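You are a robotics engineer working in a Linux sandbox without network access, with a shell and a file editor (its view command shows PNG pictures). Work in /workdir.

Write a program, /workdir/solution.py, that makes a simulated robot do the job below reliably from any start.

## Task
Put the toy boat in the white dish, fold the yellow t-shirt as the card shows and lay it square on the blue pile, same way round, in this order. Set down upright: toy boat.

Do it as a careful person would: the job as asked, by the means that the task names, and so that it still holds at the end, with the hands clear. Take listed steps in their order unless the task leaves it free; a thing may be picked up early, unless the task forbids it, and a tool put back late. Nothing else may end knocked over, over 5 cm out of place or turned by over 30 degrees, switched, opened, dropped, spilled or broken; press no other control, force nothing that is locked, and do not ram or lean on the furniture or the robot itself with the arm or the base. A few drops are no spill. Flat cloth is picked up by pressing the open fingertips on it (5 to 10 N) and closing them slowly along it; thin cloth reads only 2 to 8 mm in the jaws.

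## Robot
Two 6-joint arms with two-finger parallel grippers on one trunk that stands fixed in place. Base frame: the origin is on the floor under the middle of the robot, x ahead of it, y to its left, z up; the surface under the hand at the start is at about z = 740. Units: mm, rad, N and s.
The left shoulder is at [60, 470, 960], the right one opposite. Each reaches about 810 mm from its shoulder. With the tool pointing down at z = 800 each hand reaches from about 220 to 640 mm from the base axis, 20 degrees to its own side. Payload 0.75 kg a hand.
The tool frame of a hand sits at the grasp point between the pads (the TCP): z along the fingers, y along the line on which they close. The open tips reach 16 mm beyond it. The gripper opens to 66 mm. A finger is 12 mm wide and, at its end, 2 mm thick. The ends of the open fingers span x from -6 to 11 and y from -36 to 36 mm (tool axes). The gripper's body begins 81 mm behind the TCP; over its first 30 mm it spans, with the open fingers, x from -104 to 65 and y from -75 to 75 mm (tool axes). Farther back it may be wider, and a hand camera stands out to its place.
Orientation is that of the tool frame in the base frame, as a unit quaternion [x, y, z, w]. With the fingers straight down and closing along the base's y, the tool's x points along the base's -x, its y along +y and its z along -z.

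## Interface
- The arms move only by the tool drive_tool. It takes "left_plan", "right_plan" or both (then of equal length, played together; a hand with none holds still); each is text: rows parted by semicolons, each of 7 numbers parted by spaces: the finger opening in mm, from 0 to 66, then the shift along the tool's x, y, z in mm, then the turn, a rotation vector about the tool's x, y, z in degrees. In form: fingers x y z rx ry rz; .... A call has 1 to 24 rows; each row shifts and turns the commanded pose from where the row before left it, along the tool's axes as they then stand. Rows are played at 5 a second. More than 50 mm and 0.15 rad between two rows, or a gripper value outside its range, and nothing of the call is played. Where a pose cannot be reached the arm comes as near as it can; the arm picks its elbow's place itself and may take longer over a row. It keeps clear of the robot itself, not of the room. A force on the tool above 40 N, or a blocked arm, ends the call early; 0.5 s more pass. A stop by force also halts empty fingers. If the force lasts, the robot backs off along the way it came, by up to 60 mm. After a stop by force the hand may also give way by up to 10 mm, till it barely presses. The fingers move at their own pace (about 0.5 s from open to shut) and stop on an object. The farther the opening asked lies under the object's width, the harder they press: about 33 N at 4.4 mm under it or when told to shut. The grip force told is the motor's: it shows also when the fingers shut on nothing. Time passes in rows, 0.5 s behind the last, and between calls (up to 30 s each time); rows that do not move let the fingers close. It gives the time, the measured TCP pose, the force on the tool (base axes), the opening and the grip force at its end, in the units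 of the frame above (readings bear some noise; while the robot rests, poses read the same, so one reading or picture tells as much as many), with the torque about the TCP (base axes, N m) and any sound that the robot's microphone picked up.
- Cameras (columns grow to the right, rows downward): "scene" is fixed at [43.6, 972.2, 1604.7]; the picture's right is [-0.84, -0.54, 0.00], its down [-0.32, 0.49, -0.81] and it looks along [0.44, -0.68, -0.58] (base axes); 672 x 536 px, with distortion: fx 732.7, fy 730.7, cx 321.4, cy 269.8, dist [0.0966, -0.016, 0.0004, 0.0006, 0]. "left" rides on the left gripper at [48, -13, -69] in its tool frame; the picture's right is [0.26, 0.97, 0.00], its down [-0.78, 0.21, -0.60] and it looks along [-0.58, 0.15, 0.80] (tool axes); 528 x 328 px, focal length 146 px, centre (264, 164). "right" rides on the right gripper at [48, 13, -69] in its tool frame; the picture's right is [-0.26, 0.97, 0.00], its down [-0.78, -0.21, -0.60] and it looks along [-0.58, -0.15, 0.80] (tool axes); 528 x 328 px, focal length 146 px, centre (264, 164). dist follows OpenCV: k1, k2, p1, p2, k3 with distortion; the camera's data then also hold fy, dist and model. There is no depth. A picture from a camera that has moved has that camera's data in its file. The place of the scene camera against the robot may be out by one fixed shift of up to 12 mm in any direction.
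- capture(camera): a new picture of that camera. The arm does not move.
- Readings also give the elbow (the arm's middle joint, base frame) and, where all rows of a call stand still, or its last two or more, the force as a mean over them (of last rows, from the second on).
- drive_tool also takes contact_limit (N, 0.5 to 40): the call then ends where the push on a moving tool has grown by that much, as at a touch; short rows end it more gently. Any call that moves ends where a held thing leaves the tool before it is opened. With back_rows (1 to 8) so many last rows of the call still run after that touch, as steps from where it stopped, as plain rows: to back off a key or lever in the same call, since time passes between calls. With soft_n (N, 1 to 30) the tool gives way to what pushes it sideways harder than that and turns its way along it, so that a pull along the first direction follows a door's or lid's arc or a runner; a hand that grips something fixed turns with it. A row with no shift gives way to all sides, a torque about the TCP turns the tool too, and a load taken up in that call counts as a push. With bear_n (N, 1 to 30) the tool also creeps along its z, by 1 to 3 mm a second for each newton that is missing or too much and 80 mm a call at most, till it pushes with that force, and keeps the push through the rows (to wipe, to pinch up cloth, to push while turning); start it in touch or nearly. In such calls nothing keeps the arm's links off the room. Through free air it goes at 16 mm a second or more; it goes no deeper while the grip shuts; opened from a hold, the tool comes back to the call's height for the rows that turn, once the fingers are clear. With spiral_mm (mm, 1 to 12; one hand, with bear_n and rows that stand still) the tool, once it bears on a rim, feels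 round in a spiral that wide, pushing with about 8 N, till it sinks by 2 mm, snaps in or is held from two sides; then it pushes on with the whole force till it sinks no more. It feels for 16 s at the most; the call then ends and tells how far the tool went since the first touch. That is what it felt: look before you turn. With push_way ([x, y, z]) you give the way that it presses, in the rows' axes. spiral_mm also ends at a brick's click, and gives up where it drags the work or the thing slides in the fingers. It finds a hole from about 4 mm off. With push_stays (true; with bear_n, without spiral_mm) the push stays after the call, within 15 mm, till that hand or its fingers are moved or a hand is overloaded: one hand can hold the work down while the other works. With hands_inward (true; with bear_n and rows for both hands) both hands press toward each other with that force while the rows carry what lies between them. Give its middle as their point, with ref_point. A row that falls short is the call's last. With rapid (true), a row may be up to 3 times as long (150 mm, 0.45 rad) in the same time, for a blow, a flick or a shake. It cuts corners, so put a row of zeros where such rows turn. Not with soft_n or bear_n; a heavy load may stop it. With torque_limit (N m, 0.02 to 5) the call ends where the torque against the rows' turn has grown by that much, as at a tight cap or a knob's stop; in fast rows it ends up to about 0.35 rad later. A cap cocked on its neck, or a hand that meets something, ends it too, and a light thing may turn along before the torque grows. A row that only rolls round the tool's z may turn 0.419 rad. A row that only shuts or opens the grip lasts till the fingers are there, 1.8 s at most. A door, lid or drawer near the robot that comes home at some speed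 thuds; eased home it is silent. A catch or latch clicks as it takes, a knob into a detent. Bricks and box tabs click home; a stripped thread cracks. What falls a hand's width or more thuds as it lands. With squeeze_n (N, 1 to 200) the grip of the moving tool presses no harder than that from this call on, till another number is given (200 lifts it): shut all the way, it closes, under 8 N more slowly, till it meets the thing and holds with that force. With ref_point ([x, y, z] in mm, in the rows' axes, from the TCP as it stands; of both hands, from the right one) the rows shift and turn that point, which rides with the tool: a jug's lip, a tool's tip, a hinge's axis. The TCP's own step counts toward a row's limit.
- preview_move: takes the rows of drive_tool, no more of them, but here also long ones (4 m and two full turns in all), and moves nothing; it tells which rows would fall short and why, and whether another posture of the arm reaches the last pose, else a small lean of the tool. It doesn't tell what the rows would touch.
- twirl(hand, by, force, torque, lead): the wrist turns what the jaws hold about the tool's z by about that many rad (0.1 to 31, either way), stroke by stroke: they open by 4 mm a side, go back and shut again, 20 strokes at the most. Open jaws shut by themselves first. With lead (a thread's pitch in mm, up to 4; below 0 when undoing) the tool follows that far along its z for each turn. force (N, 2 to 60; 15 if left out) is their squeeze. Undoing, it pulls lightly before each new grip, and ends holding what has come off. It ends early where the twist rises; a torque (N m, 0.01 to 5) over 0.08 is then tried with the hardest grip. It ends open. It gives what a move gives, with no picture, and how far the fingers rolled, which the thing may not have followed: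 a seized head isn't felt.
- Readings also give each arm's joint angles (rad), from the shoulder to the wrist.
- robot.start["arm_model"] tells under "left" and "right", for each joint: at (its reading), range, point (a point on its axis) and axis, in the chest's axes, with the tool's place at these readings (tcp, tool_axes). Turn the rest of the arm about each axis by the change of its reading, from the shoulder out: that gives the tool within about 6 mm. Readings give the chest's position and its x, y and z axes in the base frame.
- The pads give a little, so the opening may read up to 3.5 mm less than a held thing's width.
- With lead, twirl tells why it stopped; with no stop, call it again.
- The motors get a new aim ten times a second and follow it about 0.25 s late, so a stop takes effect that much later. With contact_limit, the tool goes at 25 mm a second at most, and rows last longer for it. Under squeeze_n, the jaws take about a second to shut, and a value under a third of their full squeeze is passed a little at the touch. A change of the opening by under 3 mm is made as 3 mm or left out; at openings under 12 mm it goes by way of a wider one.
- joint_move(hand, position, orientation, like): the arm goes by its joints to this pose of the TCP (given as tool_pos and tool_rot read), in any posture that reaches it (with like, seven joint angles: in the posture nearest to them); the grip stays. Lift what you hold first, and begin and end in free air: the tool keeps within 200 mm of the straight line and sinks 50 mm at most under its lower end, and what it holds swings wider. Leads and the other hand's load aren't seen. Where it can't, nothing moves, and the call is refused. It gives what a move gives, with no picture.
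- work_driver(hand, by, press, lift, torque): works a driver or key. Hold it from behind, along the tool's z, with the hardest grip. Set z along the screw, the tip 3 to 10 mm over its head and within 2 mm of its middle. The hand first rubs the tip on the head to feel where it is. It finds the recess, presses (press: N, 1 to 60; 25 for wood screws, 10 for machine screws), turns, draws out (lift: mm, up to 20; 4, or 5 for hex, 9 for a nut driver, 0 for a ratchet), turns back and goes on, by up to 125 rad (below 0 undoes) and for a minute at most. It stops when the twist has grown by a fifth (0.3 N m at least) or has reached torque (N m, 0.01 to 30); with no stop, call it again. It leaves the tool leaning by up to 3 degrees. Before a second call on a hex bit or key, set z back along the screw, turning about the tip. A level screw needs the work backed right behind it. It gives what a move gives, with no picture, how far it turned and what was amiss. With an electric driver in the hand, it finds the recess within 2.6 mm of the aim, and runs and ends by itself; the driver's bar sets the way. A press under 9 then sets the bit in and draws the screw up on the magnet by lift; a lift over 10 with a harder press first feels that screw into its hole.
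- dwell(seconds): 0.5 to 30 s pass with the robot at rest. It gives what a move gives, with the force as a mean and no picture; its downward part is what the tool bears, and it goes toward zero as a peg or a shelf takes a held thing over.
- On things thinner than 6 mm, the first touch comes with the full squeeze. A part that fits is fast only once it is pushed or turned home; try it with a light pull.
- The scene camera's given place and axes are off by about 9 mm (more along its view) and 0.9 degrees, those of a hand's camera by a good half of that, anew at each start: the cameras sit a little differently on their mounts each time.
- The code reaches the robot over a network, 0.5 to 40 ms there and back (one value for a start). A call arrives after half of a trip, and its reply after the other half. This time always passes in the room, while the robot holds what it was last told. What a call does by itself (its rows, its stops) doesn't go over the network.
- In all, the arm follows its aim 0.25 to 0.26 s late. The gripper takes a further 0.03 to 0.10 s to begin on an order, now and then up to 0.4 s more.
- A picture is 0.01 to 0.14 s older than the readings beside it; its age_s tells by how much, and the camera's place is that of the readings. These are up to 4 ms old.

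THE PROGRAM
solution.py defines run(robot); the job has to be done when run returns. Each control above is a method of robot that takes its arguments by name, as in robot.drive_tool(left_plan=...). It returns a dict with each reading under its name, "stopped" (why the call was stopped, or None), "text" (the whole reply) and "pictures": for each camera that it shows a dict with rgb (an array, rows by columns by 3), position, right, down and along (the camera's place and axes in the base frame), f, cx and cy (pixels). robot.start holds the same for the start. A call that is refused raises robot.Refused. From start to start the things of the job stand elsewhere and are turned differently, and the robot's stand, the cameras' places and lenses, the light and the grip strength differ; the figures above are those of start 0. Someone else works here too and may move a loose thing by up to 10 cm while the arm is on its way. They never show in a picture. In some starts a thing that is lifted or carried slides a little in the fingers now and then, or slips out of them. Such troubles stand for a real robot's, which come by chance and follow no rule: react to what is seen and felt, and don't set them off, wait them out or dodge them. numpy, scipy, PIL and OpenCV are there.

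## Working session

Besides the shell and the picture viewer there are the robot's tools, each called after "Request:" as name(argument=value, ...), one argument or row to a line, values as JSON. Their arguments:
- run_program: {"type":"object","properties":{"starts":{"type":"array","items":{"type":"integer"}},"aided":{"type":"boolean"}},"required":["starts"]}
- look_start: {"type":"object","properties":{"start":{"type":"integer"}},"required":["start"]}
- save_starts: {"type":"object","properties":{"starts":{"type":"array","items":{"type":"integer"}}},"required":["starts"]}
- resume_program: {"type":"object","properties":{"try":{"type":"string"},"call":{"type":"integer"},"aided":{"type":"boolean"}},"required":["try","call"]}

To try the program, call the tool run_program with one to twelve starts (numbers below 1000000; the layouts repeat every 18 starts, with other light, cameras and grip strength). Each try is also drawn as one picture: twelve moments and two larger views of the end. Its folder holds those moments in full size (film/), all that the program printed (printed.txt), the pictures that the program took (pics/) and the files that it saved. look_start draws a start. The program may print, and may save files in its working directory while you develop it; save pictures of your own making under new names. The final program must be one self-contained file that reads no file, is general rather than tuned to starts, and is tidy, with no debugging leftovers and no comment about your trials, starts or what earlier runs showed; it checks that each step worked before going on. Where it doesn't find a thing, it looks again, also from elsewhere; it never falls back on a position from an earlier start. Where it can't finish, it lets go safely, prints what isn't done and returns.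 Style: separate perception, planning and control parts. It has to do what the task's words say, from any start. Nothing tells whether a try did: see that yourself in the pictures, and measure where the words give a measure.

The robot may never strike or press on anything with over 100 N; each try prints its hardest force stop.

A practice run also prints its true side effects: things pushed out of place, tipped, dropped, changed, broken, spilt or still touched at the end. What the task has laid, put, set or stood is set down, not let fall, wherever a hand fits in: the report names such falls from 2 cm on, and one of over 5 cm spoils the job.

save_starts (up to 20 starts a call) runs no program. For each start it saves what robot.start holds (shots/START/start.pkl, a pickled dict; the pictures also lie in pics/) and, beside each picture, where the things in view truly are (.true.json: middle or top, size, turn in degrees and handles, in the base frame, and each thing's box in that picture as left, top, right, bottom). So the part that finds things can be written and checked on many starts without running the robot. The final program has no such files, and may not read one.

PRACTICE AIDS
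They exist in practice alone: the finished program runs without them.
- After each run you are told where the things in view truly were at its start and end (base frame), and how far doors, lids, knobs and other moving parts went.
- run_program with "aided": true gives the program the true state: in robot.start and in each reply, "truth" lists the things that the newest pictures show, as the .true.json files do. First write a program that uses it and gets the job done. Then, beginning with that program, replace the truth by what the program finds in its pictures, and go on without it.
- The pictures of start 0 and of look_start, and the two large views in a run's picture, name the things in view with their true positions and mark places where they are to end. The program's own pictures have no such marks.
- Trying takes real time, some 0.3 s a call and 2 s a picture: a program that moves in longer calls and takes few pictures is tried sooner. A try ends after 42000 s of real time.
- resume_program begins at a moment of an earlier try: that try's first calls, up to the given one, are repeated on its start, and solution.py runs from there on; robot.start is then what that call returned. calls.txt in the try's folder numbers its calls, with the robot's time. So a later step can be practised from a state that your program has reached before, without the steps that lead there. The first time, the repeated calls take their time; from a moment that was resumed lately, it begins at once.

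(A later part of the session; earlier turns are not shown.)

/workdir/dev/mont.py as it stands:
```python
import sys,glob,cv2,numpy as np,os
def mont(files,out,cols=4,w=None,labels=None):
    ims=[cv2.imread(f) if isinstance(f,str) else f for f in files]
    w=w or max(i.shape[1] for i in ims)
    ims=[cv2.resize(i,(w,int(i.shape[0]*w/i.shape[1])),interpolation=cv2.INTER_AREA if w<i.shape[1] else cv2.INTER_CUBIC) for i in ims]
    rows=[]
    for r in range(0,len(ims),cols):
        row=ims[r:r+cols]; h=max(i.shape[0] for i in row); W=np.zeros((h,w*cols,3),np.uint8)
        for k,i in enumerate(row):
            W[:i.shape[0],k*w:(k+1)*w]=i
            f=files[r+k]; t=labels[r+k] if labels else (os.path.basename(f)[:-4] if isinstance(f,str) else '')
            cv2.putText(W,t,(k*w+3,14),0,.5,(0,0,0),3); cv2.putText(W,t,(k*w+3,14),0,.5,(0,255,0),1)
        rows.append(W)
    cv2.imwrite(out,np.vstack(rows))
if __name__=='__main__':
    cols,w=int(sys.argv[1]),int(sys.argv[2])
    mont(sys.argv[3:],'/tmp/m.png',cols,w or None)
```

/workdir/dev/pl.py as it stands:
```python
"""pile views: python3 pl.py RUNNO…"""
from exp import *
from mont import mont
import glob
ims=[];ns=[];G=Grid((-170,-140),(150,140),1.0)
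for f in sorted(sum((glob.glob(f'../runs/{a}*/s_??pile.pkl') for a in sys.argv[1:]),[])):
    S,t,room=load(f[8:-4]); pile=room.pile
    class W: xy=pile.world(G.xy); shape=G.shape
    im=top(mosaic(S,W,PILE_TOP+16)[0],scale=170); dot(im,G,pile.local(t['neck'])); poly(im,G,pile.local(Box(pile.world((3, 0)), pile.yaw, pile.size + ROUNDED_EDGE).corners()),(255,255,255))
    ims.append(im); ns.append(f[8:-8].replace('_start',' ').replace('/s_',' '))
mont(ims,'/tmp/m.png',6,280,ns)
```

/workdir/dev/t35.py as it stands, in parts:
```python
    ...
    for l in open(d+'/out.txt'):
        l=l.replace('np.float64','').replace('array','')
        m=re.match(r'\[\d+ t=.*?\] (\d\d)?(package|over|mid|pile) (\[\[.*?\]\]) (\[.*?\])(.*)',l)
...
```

```bash
cd /workdir; for r in runs/035_*; do echo == $r; grep -E "JUDGE|^  size|again|TEXT|UNREACH|HANDS|STOPPED|Not done|Error|^grip|\] [0-9]{2}(tips|hem|flat)" $r/out.txt | sed -e 's/np.float64//g; s/array//g' | sed -E 's/^\[[0-9]+ t=([0-9]+)[^]]*\] [0-9]{2}(tips|hem|flat).*/@\2\1/' | cut -c1-170 | awk '/^@/{printf "%s ", $0; f=1; next} {if(f)print ""; f=0; print}'; done
```

```text
== runs/035_start108
grip 27.1 [-1.2  0.1  1.3]
grip 17.2 [-1.3  1.1 -1.4]
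@tips74 @hem107 @flat134 
  size [-5.9 10.8] edges [ 6.5 -2.2  4.2 -3.8] sides -6.3898044 7.9564834 neck [85.7  8.7] [43.1 31.8 20.  16.6 45.6]
  size [-9.2 16.1] edges [11.8 -3.5  4.3 -5.8] sides -7.712301 13.83568 neck [82.6 29.2] [ 64.5  55.3  14.1  28.2 124.2]
  size [-8.1 16.3] edges [ 4.4 -0.3 11.9 -7.7] sides -9.393947 14.948242 neck [ 90.2 -11. ] [65.4 59.8  1.9 27.3 43.1]
  size [-6.9 20.7] edges [10.4 -1.8 10.1 -5.4] sides -1.1272948 13.686458 neck [90.2  2.4] [82.8 54.7 28.9 33.8 26.3]
[323 t=411.3 r=4477] JUDGE 1 0.83 it is not the size of the others
Folding the shirt again: it is not the size of the others
@tips482 @tips513 @hem547 @flat574 
  size [-0.5  5.4] edges [ 8.6 -1.7 -3.2  1.2] sides -6.340219 10.910977 neck [84.1 12.2] [21.4 43.6 11.5 26.6 42.4]
[575 t=748.7 r=7285] JUDGE 2 0.44 its edges are not on the pile's
== runs/035_start110
grip 0.0 [0.9 0.5 1.8]
Trying again: the fingers missed the boat
grip 27.0 [ 0.8 -1.3 -0.9]
grip 27.0 [ 0.7 -1.5  1.9]
@tips98 @hem129 @flat156 
  size [ -1.2 -12.2] edges [-6.4  1.4 -6.4 -3.4] sides -14.526264 -0.99016535 neck [87.6 -0.7] [48.7 34.9 51.5 25.  26.2]
  size [ -7.3 -10.9] edges [  6.   -0.1 -17.8  -8.3] sides -23.463242 9.954504 neck [89.8 25.5] [ 43.5  71.2  65.2  25.2 138.7]
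  size [-12.7   1. ] edges [ -9.4  -0.9   9.8 -12.4] sides -13.8292055 15.065464 neck [ 83.5 -10.1] [50.7 60.3 49.5 24.1 66.8]
  size [-11.3   8. ] edges [ 7.4 -2.2  0.5 -9.2] sides -9.734238 8.808039 neck [89.9  2.6] [45.2 36.9 16.  24.6  1.3]
[334 t=435.9 r=4934] JUDGE 1 0.45 it is not the size of the others
Folding the shirt again: it is not the size of the others
@tips506 @hem537 @tips537 @tips565 @hem593 @flat620 
  size [-7.1 -8.9] edges [-15.4  -2.3   5.6  -5.9] sides -19.670269 9.27689 neck [ 82.1 -18.3] [ 35.8  61.8  62.1  14.9 105.3]
  size [-11.4  -1.9] edges [ -6.7  -1.2   4.  -11.1] sides -11.14722 13.065579 neck [78.2  3.1] [45.4 52.3 59.8 17.  17.4]
[627 t=811.5 r=7792] JUDGE 2 0.6 it doesn't lie square on the pile
== runs/035_start111
grip 17.0 [1.  0.2 2.1]
grip 17.0 [-1.  -0.   0.6]
@tips88 @hem122 @flat150 
  size [ -4.  -24.5] edges [-27.1  -4.    1.5  -1.5] sides -32.158024 6.9684467 neck [91.6 14.5] [ 97.9 108.5  72.4  19.   15.1]
  size [ -9.1 -18.9] edges [-28.5  -5.6   8.3  -5.1] sides -32.158024 13.646038 neck [94.4  1.5] [ 75.5 114.1  77.   15.8  40.3]
  size [ -4.6 -22.1] edges [-24.7  -1.4   2.1  -4. ] sides -28.158024 5.334208 neck [91.4 16. ] [88.4 98.9 50.4 16.4 34.5]
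[281 t=355.8 r=3538] JUDGE 1 0.99 its edges are not on the pile's
Folding the shirt again: its edges are not on the pile's
@tips392 @tips423 @tips454 @tips485 
[406 t=505.2 r=5262] STOPPED stopped in row 1 (left hand): the held thing left the tool; the commanded pose is now the measured one
Looking at the shirt again: the cloth slipped or the move was cut short
@tips522 @tips552 @tips581 @hem610 @tips610 
Not done: the t-shirt does not lie neatly on the pile (the shirt would not lie flat).
== runs/035_start112
grip 26.9 [ 1.4 -1.5  0.3]
@tips71 @tips105 @tips137 @hem168 @hem197 @tips226 @hem255 @hem301 
Not done: the t-shirt does not lie neatly on the pile (the shirt would not lie flat).
== runs/035_start113
grip 27.0 [ 0.6 -1.   4. ]
grip 27.0 [2.4 0.4 1.5]
@tips80 @tips109 @hem137 @flat164 
  size [-17.3  -1.5] edges [ -2.7  -7.7   0.8 -10. ] sides -12.635863 4.241695 neck [83.4 26. ] [ 69.3  40.2  40.4  14.  125.5]
  size [-17.4  -1.9] edges [-2.8 -7.9  0.5 -9.9] sides -12.635863 3.1869845 neck [83.6 28.4] [ 69.5  39.7  43.3  11.9 136.6]
  size [-17.5  -0.7] edges [-18.1  -2.4  17.2 -15.4] sides -26.042818 22.520475 neck [86.1  7.1] [70.1 90.1 28.6 35.2 12.8]
  size [-15.3   4.2] edges [ -8.9  -3.4  13.1 -11.9] sides -20.36053 16.242788 neck [82.9 12.4] [61.3 65.   3.4 23.6 47.6]
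[309 t=395.1 r=3840] JUDGE 1 0.65 its edges are not on the pile's
Folding the shirt again: its edges are not on the pile's
@tips467 @tips497 @tips525 
[430 t=542.8 r=5070] STOPPED stopped in row 1 (left hand): the held thing left the tool; the commanded pose is now the measured one
Looking at the shirt again: the cloth slipped or the move was cut short
@tips564 @tips593 @tips623 @tips654 @hem686 
Not done: the t-shirt does not lie neatly on the pile (the shirt would not lie flat).
== runs/035_start115
grip 27.1 [0.5 0.1 0.5]
grip 27.1 [ 1.2 -2.5  0.5]
@tips81 @hem115 @flat148 
  size [-12.2  -4.7] edges [  4.8   3.9  -9.9 -16.5] sides -17.640253 4.1573834 neck [87.4 17.6] [48.9 66.1 38.7 25.3 91.9]
  size [-12.1  -5.3] edges [  4.4   4.1 -10.1 -16.6] sides -17.797678 4.1573834 neck [87.2 17.8] [48.3 66.2 37.6 23.7 92.2]
  size [-12.   -0.3] edges [ -1.9   4.4   1.5 -16.5] sides -9.554008 1.3633851 neck [95.1 -5.4] [48.2 65.9 14.  19.9 13.3]
[270 t=340.7 r=3237] JUDGE 1 0.66 its edges are not on the pile's
Folding the shirt again: its edges are not on the pile's
@tips390 @tips421 @tips453 @tips484 @tips515 @tips547 @tips579 
[481 t=596.0 r=5776] STOPPED stopped in row 1 (left hand): the held thing left the tool; the commanded pose is now the measured one
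Looking at the shirt again: the cloth slipped or the move was cut short
@tips613 
Not done: the t-shirt does not lie neatly on the pile (the shirt would not lie flat).
== runs/035_start116
grip 27.2 [-1.6  0.4 -0.7]
grip 27.2 [ 0.2 -0.9 -1.1]
@tips86 @hem122 @flat150 
  size [-13.1  -5.3] edges [ -3.1   3.3  -2.9 -17.1] sides -10.488456 2.5903716 neck [93.7 24.2] [ 52.3  68.3  50.6  16.7 126.7]
  size [-11.7  -5.2] edges [ -2.9   4.6  -3.  -17. ] sides -11.335564 2.5903716 neck [93.2 23.9] [ 46.7  68.   52.1  17.1 126.2]
  size [-20.5 -11.2] edges [-15.4   5.7   3.7 -26.7] sides -20.082888 3.3693469 neck [83.7 -9.6] [ 82.  106.6  42.4  31.5  61.1]
  size [-12.5  -4.5] edges [ -5.9  11.9   1.4 -24.5] sides -8.745127 3.2520971 neck [83.  13.2] [50.1 97.8  7.2 15.9 49.1]
[296 t=392.4 r=3930] JUDGE 1 0.98 its edges are not on the pile's
Folding the shirt again: its edges are not on the pile's
[305 t=402.1 r=4042] STOPPED stopped in row 4 (left hand): the held thing left the tool; the commanded pose is now the measured one
@tips449 @tips478 @tips508 @tips541 @tips573 @tips603 @tips636 @hem667 
Not done: the t-shirt does not lie neatly on the pile (the shirt would not lie flat).
== runs/035_start117
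grip 26.9 [-0.6 -2.1  5. ]
@tips59 @hem93 @flat120 
  size [-11.1  -0.1] edges [ 2.1 -1.6 -2.2 -9.5] sides -6.138147 4.357723 neck [84.1 32.6] [ 44.4  38.1   9.1  12.5 135.2]
  size [-11.3  -1.1] edges [ 1.1 -2.  -2.3 -9.4] sides -6.138147 2.85343 neck [84.3 33.2] [ 45.4  37.5   7.4  16.2 136.9]
  size [-15.4   3.4] edges [  2.2  -2.3   0.7 -13.7] sides -14.12404 9.08493 neck [87.5 -8.5] [61.7 54.6 44.3 26.1  9. ]
[253 t=308.1 r=3207] JUDGE 1 0.62 it is not the size of the others
Folding the shirt again: it is not the size of the others
@tips393 @hem428 @tips428 @tips455 @hem483 @tips483 @hem511 @flat538 
  size [-3.7  0.5] edges [-7.3 -4.5  5.8 -1.5] sides -15.005115 13.548234 neck [ 85.7 -16.1] [ 14.8  54.2  90.9  10.7 113.3]
  size [-5.5  2.9] edges [ 1.5 -0.4  0.6 -6. ] sides -12.953763 7.824031 neck [81.3  5.5] [21.9 31.3 57.6  8.9  8. ]
[576 t=726.3 r=7210] JUDGE 2 0.58 it doesn't lie square on the pile
== runs/035_start118
grip 27.1 [ 0.2 -0.1  2.1]
grip 27.3 [2.8 0.  3.1]
@tips80 @hem112 @flat139 
  size [-2.2 -4.5] edges [  3.8  -4.2 -11.1  -1.4] sides -18.372726 13.231863 neck [89.2 12.4] [ 17.8  52.9 110.2  15.1 111.4]
  size [-2.4 -4.5] edges [  3.6  -4.1 -10.8  -1.5] sides -17.94123 13.231863 neck [87.6 -0.1] [ 18.   52.9 108.4  14.7  59.9]
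  size [-0.7 -6.1] edges [-1.5  0.3 -5.7 -2.4] sides -13.483194 3.6476564 neck [82.7 -9.8] [24.4 32.4 70.3 13.2  1.8]
[272 t=343.1 r=3528] JUDGE 1 0.7 it doesn't lie square on the pile
Folding the shirt again: it doesn't lie square on the pile
@tips445 
[369 t=465.0 r=4510] STOPPED stopped in row 1 (left hand): the held thing left the tool; the commanded pose is now the measured one
Looking at the shirt again: the cloth slipped or the move was cut short
@tips482 @tips510 @tips540 @tips569 @tips598 @hem627 @flat655 
  size [ 7.7 12.6] edges [  7.3 -12.6   5.3  20.4] sides -17.070942 9.925042 neck [90.  11.5] [50.2 81.4  3.9 33.2 48.4]
  size [ 3.5 13.2] edges [  4.8 -17.7   8.4  21.1] sides -6.340777 13.20021 neck [97.  -4.4] [52.8 84.3 11.4 28.8 10.6]
[693 t=879.8 r=8000] JUDGE 2 0.84 its edges are not on the pile's
== runs/035_start121
grip 0.0 [1.  2.4 2.2]
Trying again: the fingers missed the boat
grip 27.2 [-3.1 -0.3 -2.6]
grip 27.2 [-0.9 -0.3  1.2]
@tips91 @hem123 @flat151 
  size [-4.2 13.2] edges [ 12.8   8.3   0.1 -12.7] sides -3.0409122 16.572723 neck [82.2 41.2] [ 52.6  66.3  26.6  30.1 178.5]
  size [-4.4 13.5] edges [ 13.    8.4   0.2 -13.1] sides -2.2545226 17.229795 neck [82.2 40.5] [ 54.1  68.9  31.6  29.1 178.3]
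  size [-14.5  15.3] edges [  3.4   4.5  11.2 -19.7] sides -15.437751 12.680088 neck [97.8 -7.7] [61.2 78.8 51.7 20.8  1.5]
[301 t=388.6 r=3676] JUDGE 1 0.79 its edges are not on the pile's
Folding the shirt again: its edges are not on the pile's
HANDS MEET {'left': ([ 311.7, -123.5,  780. ]), 'right': ([ 366.9, -275.4,  780. ])}
Trying again: a move would make the hands meet
@tips479 @hem522 @hem550 @tips593 @hem620 @hem647 @tips680 
[527 t=697.8 r=6870] STOPPED stopped in row 1 (left hand): the held thing left the tool; the commanded pose is now the measured one
Looking at the shirt again: the cloth slipped or the move was cut short
@tips714 
Not done: the t-shirt does not lie neatly on the pile (the shirt would not lie flat).
== runs/035_start122
grip 27.1 [0.8 1.3 3.1]
grip 27.1 [ 1.  -1.4  2.4]
@tips91 
[103 t=113.9 r=593] STOPPED stopped in row 1 (left hand): the held thing left the tool; the commanded pose is now the measured one
Looking at the shirt again: the cloth slipped or the move was cut short
@tips133 
[125 t=143.3 r=1095] STOPPED stopped in row 4 (left hand): the held thing left the tool; the commanded pose is now the measured one
Looking at the shirt again: the cloth slipped or the move was cut short
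@tips152 @tips193 @tips222 @tips253 @hem282 
HANDS MEET {'left': ([507.3,  24.5, 861.3]), 'right': ([331.6, -78. , 882.3])}
@tips341 
[297 t=358.5 r=3241] STOPPED stopped in row 1 (left hand): the held thing left the tool; the commanded pose is now the measured one
Looking at the shirt again: the cloth slipped or the move was cut short
Not done: the t-shirt does not lie neatly on the pile (the shirt would not lie flat).
== runs/035_start125
grip 0.0 [-0.5  0.8  3.5]
Trying again: the fingers missed the boat
grip 27.2 [2.6 0.5 0.5]
grip 27.6 [-3.1 -1.8  0.5]
@tips93 @hem143 @flat171 
  size [-14.5  -6.1] edges [  2.4   3.3  -9.4 -18.7] sides -26.706367 2.2472556 neck [91.8 -8.4] [57.9 74.8 60.1 33.9 68.6]
  size [-9.8 -6.5] edges [ -2.4   7.9  -5.5 -19.2] sides -23.256542 3.0016327 neck [ 89.5 -14.1] [39.2 77.  76.1 47.6 99.3]
  size [-12.3  -5.4] edges [  8.9   5.2 -14.4 -17.7] sides -26.972397 10.246135 neck [94.1  3.5] [49.3 70.7 25.8 30.3  1.7]
[299 t=385.4 r=4035] JUDGE 1 0.71 its edges are not on the pile's
Folding the shirt again: its edges are not on the pile's
@tips436 @tips479 @tips507 @tips536 @hem566 @hem593 
TEXT ['left'] ['left hand out of reach, approached as far as the arm can: row 1 (row 1: the arm is stretched; short by 0.0 mm and 0.052 rad)']
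@tips654 @tips686 
Not done: the t-shirt does not lie neatly on the pile (the shirt would not lie flat).
```

```bash
cd /workdir/dev; sed -i "s/mont(ims,'\/tmp\/m.png',6,280,ns)/mont(ims,'\/tmp\/m.png',8,240,ns)/" pl.py; python3 pl.py 035
```

```text
(no output)
```

View /tmp/m.png

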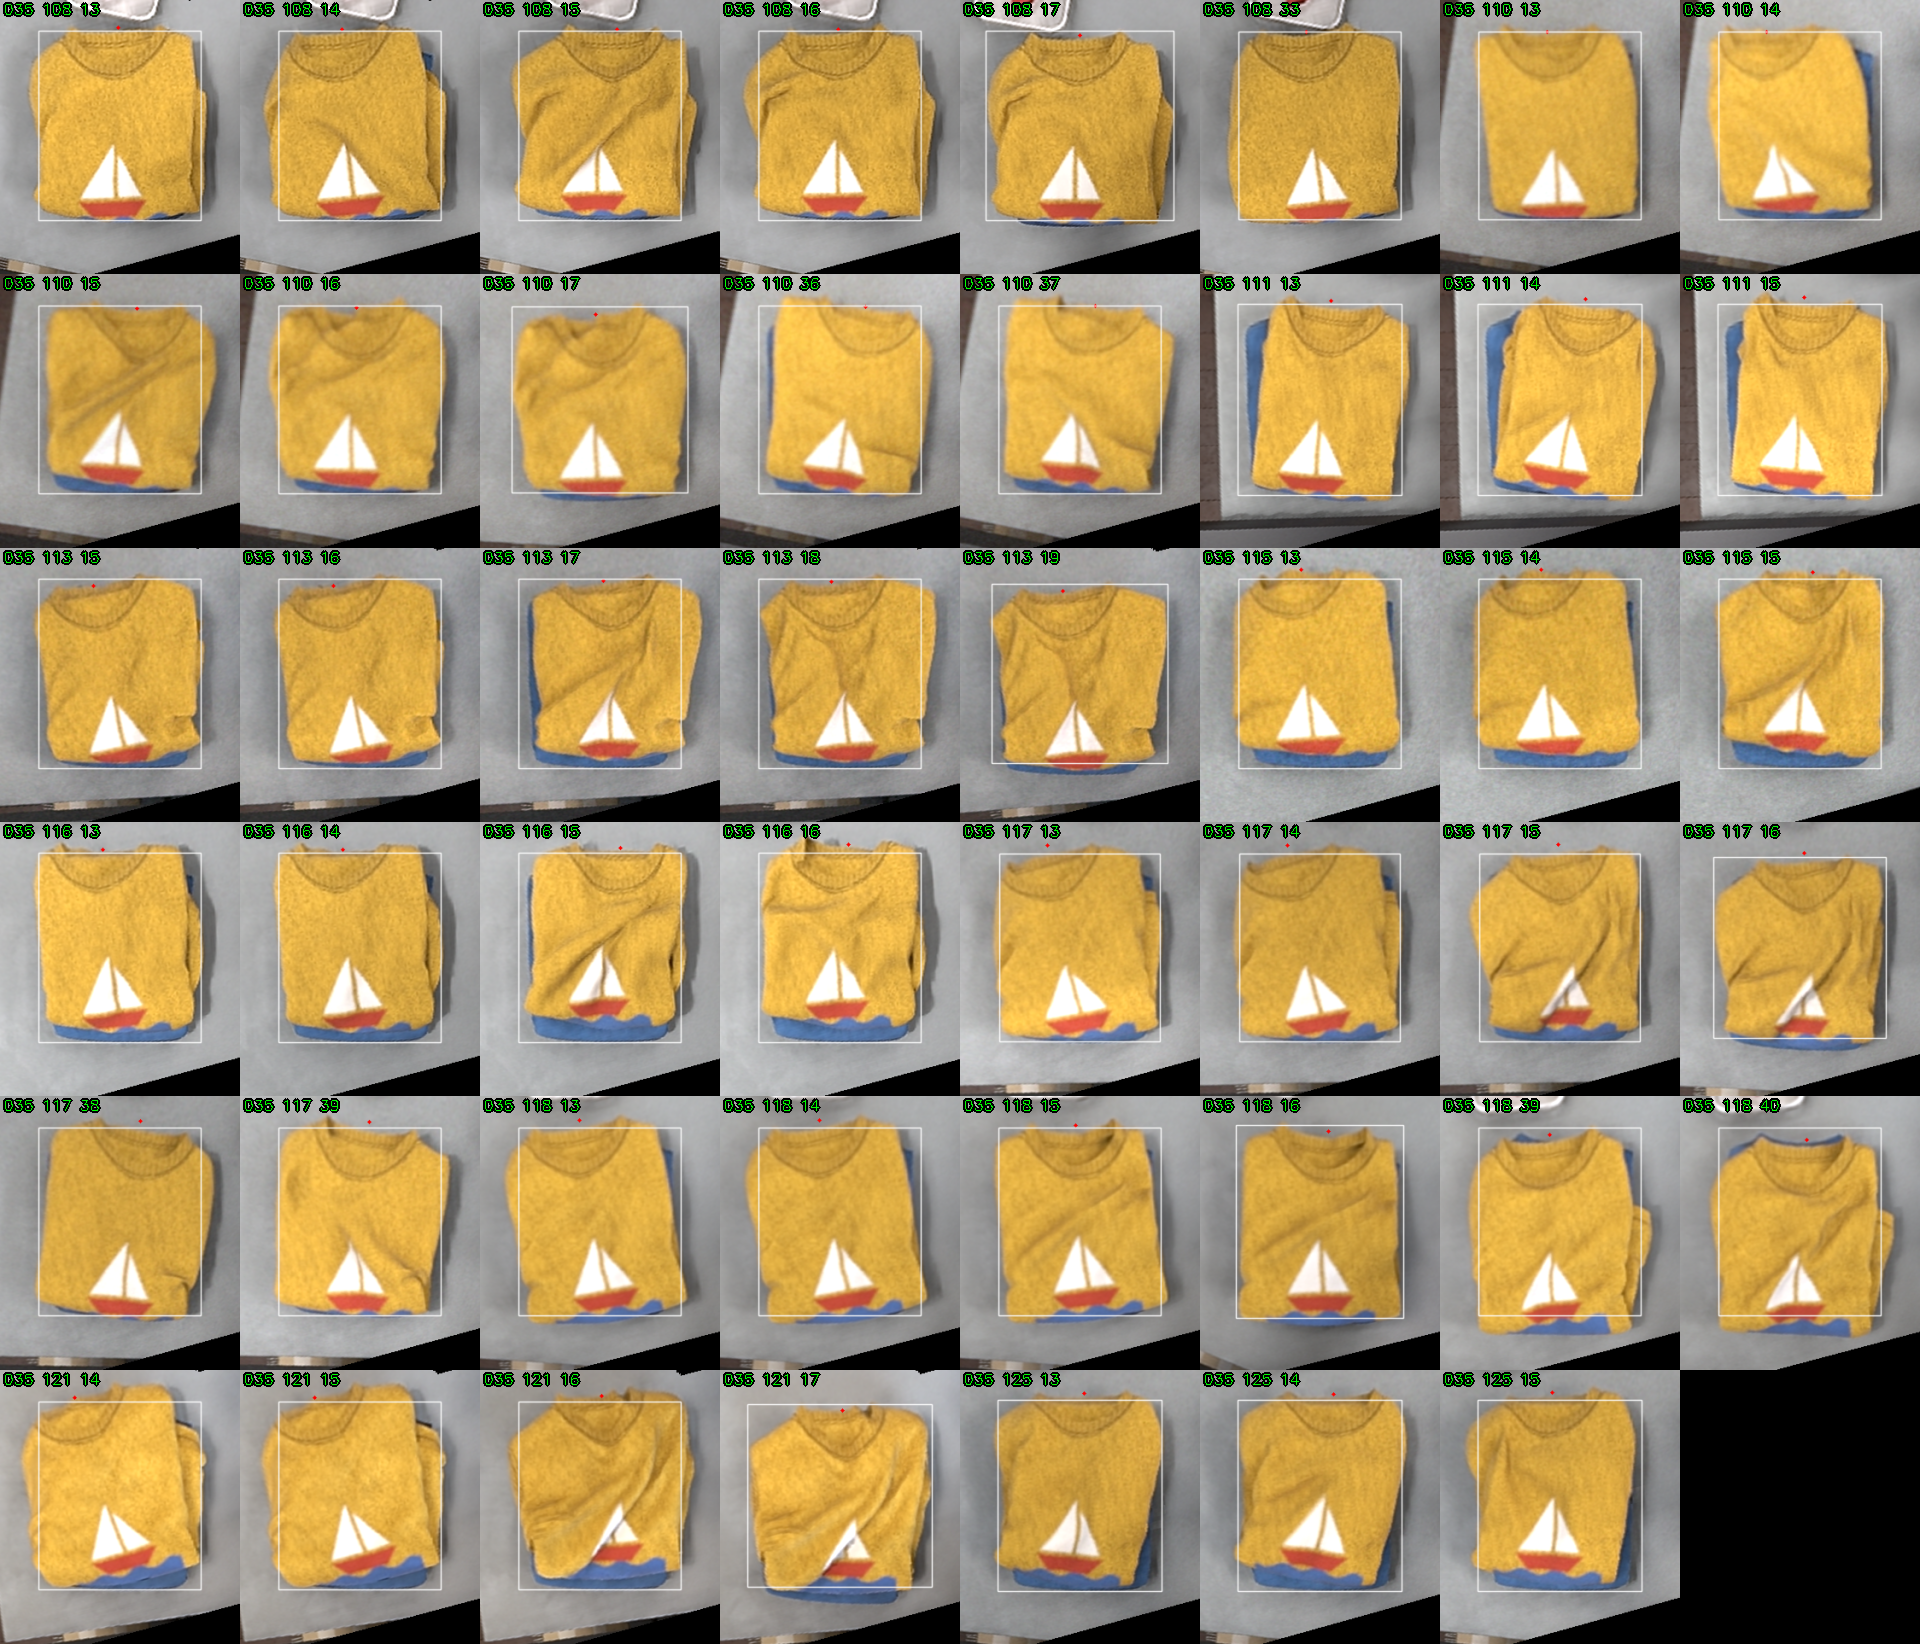

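```bash
cd /workdir/dev; wc -l src/*; cat src/p70_cloth.py src/p75_spread.py
```

```text
    34 src/p00_head.py
   226 src/p10_kin.py
   157 src/p20_control.py
   118 src/p30_calib.py
   119 src/p40_see.py
   216 src/p45_find.py
   207 src/p47_shirt.py
   235 src/p50_plan.py
   251 src/p55_clothplan.py
   221 src/p60_job.py
   160 src/p70_cloth.py
   143 src/p75_spread.py
   123 src/p80_fold.py
   224 src/p85_stack.py
  2434 total
# ======================================================================================
# The job: handling cloth
# ======================================================================================

MIDDLE = np.array([400.0, -120.0])
EMPTY, THIN_PINCH = 0.85, 1.5


class ClothHands:
    """Pinches, carries and lets go of cloth with one hand or both.

    `tips` and `axes` hold where the last planned leg leaves each hand that grips the cloth.
    """

    def __init__(self, bench):
        self.bench, self.arms = bench, bench.arms
        self.tips, self.axes = {}, {}

    def _press_and_shut(self, poses, opening, firmly, spared):
        """Presses the open fingertips on the cloth and shuts them; leaning ones slide ahead as they press.

        The hands follow the closing jaws, so that these draw in no cloth from the `spared` direction.
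        """
        arms = self.arms
        poses = {hand: moved(pose, at_height(pose.R[:, 2], 0) * -15) for hand, pose in poses.items()}
        self.bench.travel({h: moved(pose, UP * 45) for h, pose in poses.items()}, dict.fromkeys(poses, opening))
        arms.move(Leg({h: moved(pose, UP * 16) for h, pose in poses.items()}, step=15))
        if any(arms.tip(hand)[2] > tip_of(pose)[2] + 32 for hand, pose in poses.items()):
            raise Mishap("something is in the fingers' way")
        arms.settle(list(poses), tries=1)
        arms.move(Leg({h: moved(pose, -UP * 2) for h, pose in poses.items()}, step=9))
        arms.move(Leg(grips=dict.fromkeys(poses, opening), rows=4), bear_n=10.0 if firmly else 7.0)
        t0 = arms.time  #DBG
        steps = np.linspace(opening, SHUT, int(np.ceil(opening / (6 if firmly else 9))) + 1)[1:]
        easing = 0.4 if firmly else 1.1
        follow = {h: at_height(spared, 0) * abs(pose.R[:2, 1] @ spared) / 2 for h, pose in poses.items()}
        arms.move(*(Leg({h: moved(pose, UP * (easing * k - 1) + follow[h] * (opening - grip)) for h, pose in poses.items()},
                        dict.fromkeys(poses, grip)) for k, grip in enumerate([*steps, SHUT])))
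        print('  shut %.1f' % (arms.time - t0), *[(h, arms.opening[h], arms.robot.last[h + '_grasp_force'], tip_of(poses[h]), arms.tip(h) - tip_of(poses[h]), round(np.degrees(yaw_of(poses[h].R))), round(np.degrees(np.arccos(-poses[h].R[2, 2])))) for h in poses], 'FIRM' * firmly)  #DBG
        for hand in poses:
            arms.book_creep(hand)
            self.tips[hand], self.axes[hand] = tip_of(arms.goal[hand]), arms.goal[hand].R
        self.bench.busy = set(self.tips)

    def _pinch_poses(self, grasps, z):
        """Poses for both hands, or for one at a time where the grasps lie close; then the first leans out of the way."""
        room = self.bench.room
        poses = pinch_poses(room, grasps, z, {hand: self.arms.goal[hand] for hand in self.tips})
        if poses is None and all(pinch_choices(room, hand, grasp, z) for hand, grasp in grasps.items()):
            if not self.tips:
                return pinch_poses(room, {"right": grasps["right"]}, z)
            (holder,), (grasp,) = self.tips, grasps.values()
            self.axes[holder] = leaned(self.arms.goal[holder], 0.55, heading(grasp.point - self.tips[holder][:2])).R
            self.carry(self.shift(UP * 20, 15))
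            poses = pinch_poses(room, grasps, z, {holder: self.arms.goal[holder]})
        if poses is None:
            raise Mishap("the cloth is out of reach")
        return poses

    def pinch(self, grasps, opening=32.0, z=TABLE_Z, spared=(0, 0)):
        """Pinches up cloth with each hand at its grasp; one that stays empty tries harder, and a little farther in."""
        misses = {hand: 0 for hand in grasps if hand not in self.tips}
        while misses:
            if max(misses.values()) > 2:
                raise Mishap("the fingers don't catch the cloth")
            poses = self._pinch_poses({hand: inside(grasps[hand], 11.0 * count, (0.0, 0.5, -0.5)[count])
                                       for hand, count in misses.items()}, z)
            count = max(misses[hand] for hand in poses)
            self._press_and_shut(poses, min(opening + 11.0 * count, OPEN), count > 0, spared)
            self.release([hand for hand in poses if self.arms.opening[hand] < THIN_PINCH])
            misses = {hand: count + (hand in poses) for hand, count in misses.items() if hand not in self.tips}

    def leg(self, tips, step=30.0):
        """Takes the fingertips straight to {hand: point}."""
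        self.tips.update(tips)
        return [Leg({hand: tip_pose(tip, self.axes[hand]) for hand, tip in tips.items()}, step=step)]

    def shift(self, by, step=30.0):
        return self.leg({hand: tip + by for hand, tip in self.tips.items()}, step)

    def span(self):
        return norm(self.tips["left"] - self.tips["right"])

    def lift_apart(self, height, span):
        """Raises both hands and draws them at least `span` apart."""
        out = unit(self.tips["left"] - self.tips["right"]) * max(span - self.span(), 0) / 2
        return self.leg(shift_into_reach({hand: tip + UP * height - MIRROR[hand] * out for hand, tip in self.tips.items()}))

    def arc(self, ends, heights):
        """Takes the fingertips to {hand: point} on half an ellipse each, as a page is turned."""
        starts, legs = {hand: self.tips[hand] for hand in ends}, []
        self.axes = {hand: tool_axes(yaw_of(self.axes[hand])) for hand in ends}
        for angle in np.linspace(0, np.pi, 7)[1:]:
            share, tips = (1 - np.cos(angle)) / 2, {}
            for hand, start in starts.items():
                z = np.interp(angle, [0, np.pi / 2], [TABLE_Z + 5, ends[hand][2]]) + heights[hand] * np.sin(angle)
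                tips[hand] = at_height(start * (1 - share) + ends[hand] * share, max(z, start[2]) if share < 0.6 else z)
            legs += self.leg(tips, 22)
        return legs

    def pair(self, frame, u, span, z, step, upright=False):
        """Takes both hands to either side of a frame's axis, turning them about their middle."""
        middle, apart = (self.tips["left"] + self.tips["right"]) / 2, self.tips["left"] - self.tips["right"]
        turn = wrap(frame.yaw + np.pi / 2 - heading(apart))
        pieces, most_twist, legs = int(abs(turn) / 0.35) + 1, 0.9 if upright else 1.45, []
        for t in np.arange(1, pieces + 1) / pieces:
            half = at_height(direction(heading(apart) + turn * t), 0) * (norm(apart) * (1 - t) + span * t) / 2
            centre = middle * (1 - t) + at_height(frame.world((u, 0)), z) * t
            tips = shift_into_reach({"left": centre + half, "right": centre - half})
            for hand in HANDS:
                twist = wrap(yaw_of(self.axes[hand]) - azimuth(hand, tips[hand]))
                axes = rot_z(np.clip(twist + turn / pieces, -most_twist, most_twist) - twist) @ self.axes[hand]
                self.axes[hand] = tool_axes(yaw_of(axes)) if upright else axes
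            legs += self.leg(tips, step)
        return legs

    def carry(self, *ways):
        """Plays lists of legs and checks that the cloth is still held."""
        if not self.arms.move(*itertools.chain(*ways)) or any(self.arms.opening[hand] < EMPTY for hand in self.tips):
            raise Mishap("the cloth slipped or the move was cut short")

    def release(self, hands=None, opening=28.0, away={}):
        """Opens the fingers and lifts them off, first a little way aside if `away` says so."""
        arms, hands = self.arms, list(self.tips) if hands is None else hands
        if not hands:
            return
        aside = {hand: moved(arms.goal[hand], at_height(away.get(hand, (0, 0)), 0)) for hand in hands}
        arms.move(Leg(grips=dict.fromkeys(hands, opening)), Leg(),
                  *(Leg({hand: moved(aside[hand], UP * rise) for hand in hands}, step=step) for rise, step in ((6, 15), (70, 32))))
        for hand in hands:
            del self.tips[hand]
        self.bench.busy = set(self.tips)

    def true_up(self):
        """Works off each hand's sag and their common drift, but not the cloth's pull between them; gives what it added."""
        wanted = dict(self.tips)
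        for _ in range(3):
            off = {hand: self.arms.tip(hand) - tip for hand, tip in wanted.items()}
            print('  true up', off)  #DBG
            drift = sum(off.values()) / 2
            if norm(drift[:2]) < 3 and abs((off["left"] - off["right"])[2]) < 2.5:
                break
            self.carry(self.leg({hand: self.tips[hand] - at_height(drift, off[hand][2]) for hand in wanted}))
        return {hand: self.tips[hand] - tip for hand, tip in wanted.items()}

    def put_down(self):
        """Lets go of whatever is held; cloth that hangs is first lowered onto the middle of the table."""
        arms = self.arms
        holding = [hand for hand in self.tips if arms.opening[hand] > EMPTY and arms.tip(hand)[2] > TABLE_Z + 130]
        if holding:
            hand = max(holding, key=arms.opening.get)
            if other(hand) in self.tips:
                self.release([other(hand)])
            self.bench.travel({other(hand): parked(other(hand))})
            self.axes[hand] = tool_axes(azimuth(hand, MIDDLE))
            arms.move(*self.leg({hand: at_height(MIDDLE + (0, -60), max(arms.tip(hand)[2], TABLE_Z + 300))}),
                      *self.leg({hand: at_height(MIDDLE + (0, 60), TABLE_Z + 50)}))
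        self.release()


# ======================================================================================
# The job: spreading the shirt out
# ======================================================================================

HEM_SPAN = 2 * HALF_WIDTH - 24
FREE_SPAN = 272.0
ROUNDS = 20


class Spreader:
    """Turns a heap into a shirt that lies flat and face down.

    Stretched between two of its tips and laid down, the shirt soon shows its hem.
    Held by the hem's corners, it hangs open.
    """

    def __init__(self, bench, hands):
        self.bench, self.hands, self.arms = bench, hands, bench.arms
        self.flat, self.open = plan_flat_lay(bench.room), plan_open_lay(bench.room)
        self.last_lay, self.chance = self.open, np.random.default_rng(int(self.arms.time))

    def overview(self):
        shots = []
        for x in (275, 505):
            shots += self.bench.look({"left": (x, 40, TABLE_Z), "right": (x, -280, TABLE_Z)}, 400, 0.0)
        cloth = Cloth(shots, self.bench.room, TABLE_Z + 5)
        left_end = cloth.farthest((0, 1))
        if left_end[1] < 140:
            return cloth
        return Cloth(shots + self.bench.look({"left": at_height(left_end + (0, 30), TABLE_Z)}, 400, 0.0), self.bench.room, TABLE_Z + 5)

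    def hang(self, frame, u, span, height, step):
        return self.hands.pair(frame, u, span, TABLE_Z + height, step, upright=True)

    def hang_up(self, span):
        self.hands.carry(self.hands.lift_apart(100, span), self.hang(self.open, -150, span, 460, 44))

    def lay_open(self, span):
        """Lays the hanging shirt down toward the robot."""
        DBG.scene('stretch')  #DBG
        self.hands.carry(*(self.hang(self.open, u, span * share, height, step) for u, height, share, step
                           in ((-10, 440, 1, 30), (0, 405, 1, 12), (-200, 160, 1, 42), (-320, 40, 0.94, 36))))
        self.hands.release()
        self.last_lay = self.open

    def stretch(self):
        """Draws the hands apart until the cloth between them holds them back; gives that distance."""
        hands, arms = self.hands, self.arms
        self.hang_up(max(hands.span(), FREE_SPAN))
        for span in np.arange(hands.span() + 25, 600, 25):
            hands.carry(self.hang(self.open, -150, span, 460, 30))
            apart = norm(arms.tip("left") - arms.tip("right"))
            print('   stretch %.0f %.0f' % (span, apart))  #DBG
            if span - apart > 32:
                return apart + 6
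        raise Mishap("there is no cloth between the hands")

    def open_up(self, cloth, whim):
        """Stretches the shirt between its likely sleeves and lays it down."""
        grasps = plan_sleeve_grasps(cloth, self.bench.room, direction(self.last_lay.yaw), lambda: self.chance.normal(0, whim))
        if grasps is None:
            return self.gather(cloth)
        DBG.show('tips', cloth, [g.point for g in grasps.values()], [cloth.stitched_edge()])  #DBG
        self.hands.pinch(grasps)
        self.lay_open(self.stretch())

    def gather(self, cloth):
        """Takes a shirt that offers no two tips with one hand, and puts it down in the middle of the table."""
        inner = cloth.points[cloth.depth(cloth.points) > 15]
        point = inner[np.argmin(norm(inner - MIDDLE) - 3 * np.minimum(self.bench.room.pile.distance(inner), 50))]
        self.hands.pinch({nearest_hand(point): Grasp(point, 0.0)}, 44)
        self.hands.carry(self.hands.shift(UP * 300))
        self.hands.put_down()

    def lay_flat(self, grasps):
        """Lets the shirt hang from its hem and lays it on the table, collar first."""
        hands, frame = self.hands, self.flat
        hands.pinch(grasps)
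        apart = norm(grasps["left"].point - grasps["right"].point)
        span = np.clip(HEM_SPAN - 10, apart, 1.25 * apart) + 4
        hands.carry(hands.shift(UP * 70), self.hang(frame, 170, span, 380, 40),
                    self.hang(frame, 10, span, 465, 36), self.hang(frame, -10, span, 450, 12))
        DBG.scene('hem')  #DBG
        hands.carry(*(self.hang(frame, u, span, height, step)
                      for u, height, step in ((-5, 430, 20), (365, 40, 36), (390, 25, 25), (415, 7, 20))))
        hands.release(opening=24, away={hand: turned((8, -8 * MIRROR[hand]), frame.yaw) for hand in HANDS})
        self.last_lay = frame

    def swap_hem(self, grasps):
        """Turns the hem to where each hand reaches the other's corner; gives those grasps."""
        hands, frame = self.hands, plan_hem_swap(self.bench.room)
        hands.pinch(grasps)
        hands.carry(hands.shift(UP * 70), *(self.hang(frame, u, HEM_SPAN, height, step) for u, height, step
                                            in ((-180, 400, 40), (-180, 220, 40), (-25, 35, 36), (0, 10, 20))))
        hands.release(opening=24)
        grasps = plan_hem_grasps(self.overview(), self.bench.room, Frame(frame.world((14 - LENGTH, 0)), frame.yaw), True)
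        if grasps is None:
            raise Mishap("the hem has not come to lie open")
        return grasps

    def hang_by_hem(self, cloth, frame, face_up):
        """Lays the shirt flat if the hands can take its hem; tells whether they could."""
        room = self.bench.room
        grasps = plan_hem_grasps(cloth, room, frame, face_up)
        if grasps is None:
            return False
        DBG.show('hem', cloth, [g.point for g in grasps.values()], [frame.world(HEM_END)])  #DBG
        if not takeable(room, grasps):
            crossed = {other(hand): grasp for hand, grasp in grasps.items()}
            if not takeable(room, crossed):
                return False
            grasps = self.swap_hem(crossed)
        self.lay_flat(grasps)
        return True

    def run(self):
        """Gives the frame of the shirt once it lies ready for folding."""
        hangs = stretches = 0
        for _ in range(ROUNDS):
            cloth = self.overview()
            face_up, whole = cloth.printed > 1200, cloth.fit(FLAT_OUTLINE, self.flat)
            print('whole', whole, round(cloth.agreement(FLAT_OUTLINE, whole), 2), near_frame(whole, self.flat))  #DBG
            if not face_up and cloth.agreement(FLAT_OUTLINE, whole) > 0.8 and near_frame(whole, self.flat):
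                DBG.show('flat', cloth, [], [whole.world(FLAT_OUTLINE)])  #DBG
                return whole
            frame = cloth.fitted_hem() or cloth.stitched_hem() or (self.flat if hangs and self.last_lay is self.flat else None)
            print('hem fit', 'F' if cloth.fitted_hem() else 'S' if frame else '-', frame, 'print', cloth.printed)  #DBG
            hangs += 1
            try:
                if not (frame and hangs <= 2 and self.hang_by_hem(cloth, frame, face_up)):
                    hangs, stretches = 0, stretches + 1
                    self.open_up(cloth, 50.0 if stretches > 3 else 0.0)
            except Mishap as mishap:
                print("Looking at the shirt again:", mishap)
                self.hands.put_down()
        raise Trouble("the shirt would not lie flat")


def near_frame(frame, wanted):
    ends = [(0, 0), (LENGTH, 0)]
    return norm(frame.world(ends) - wanted.world(ends)).max() < 55
```

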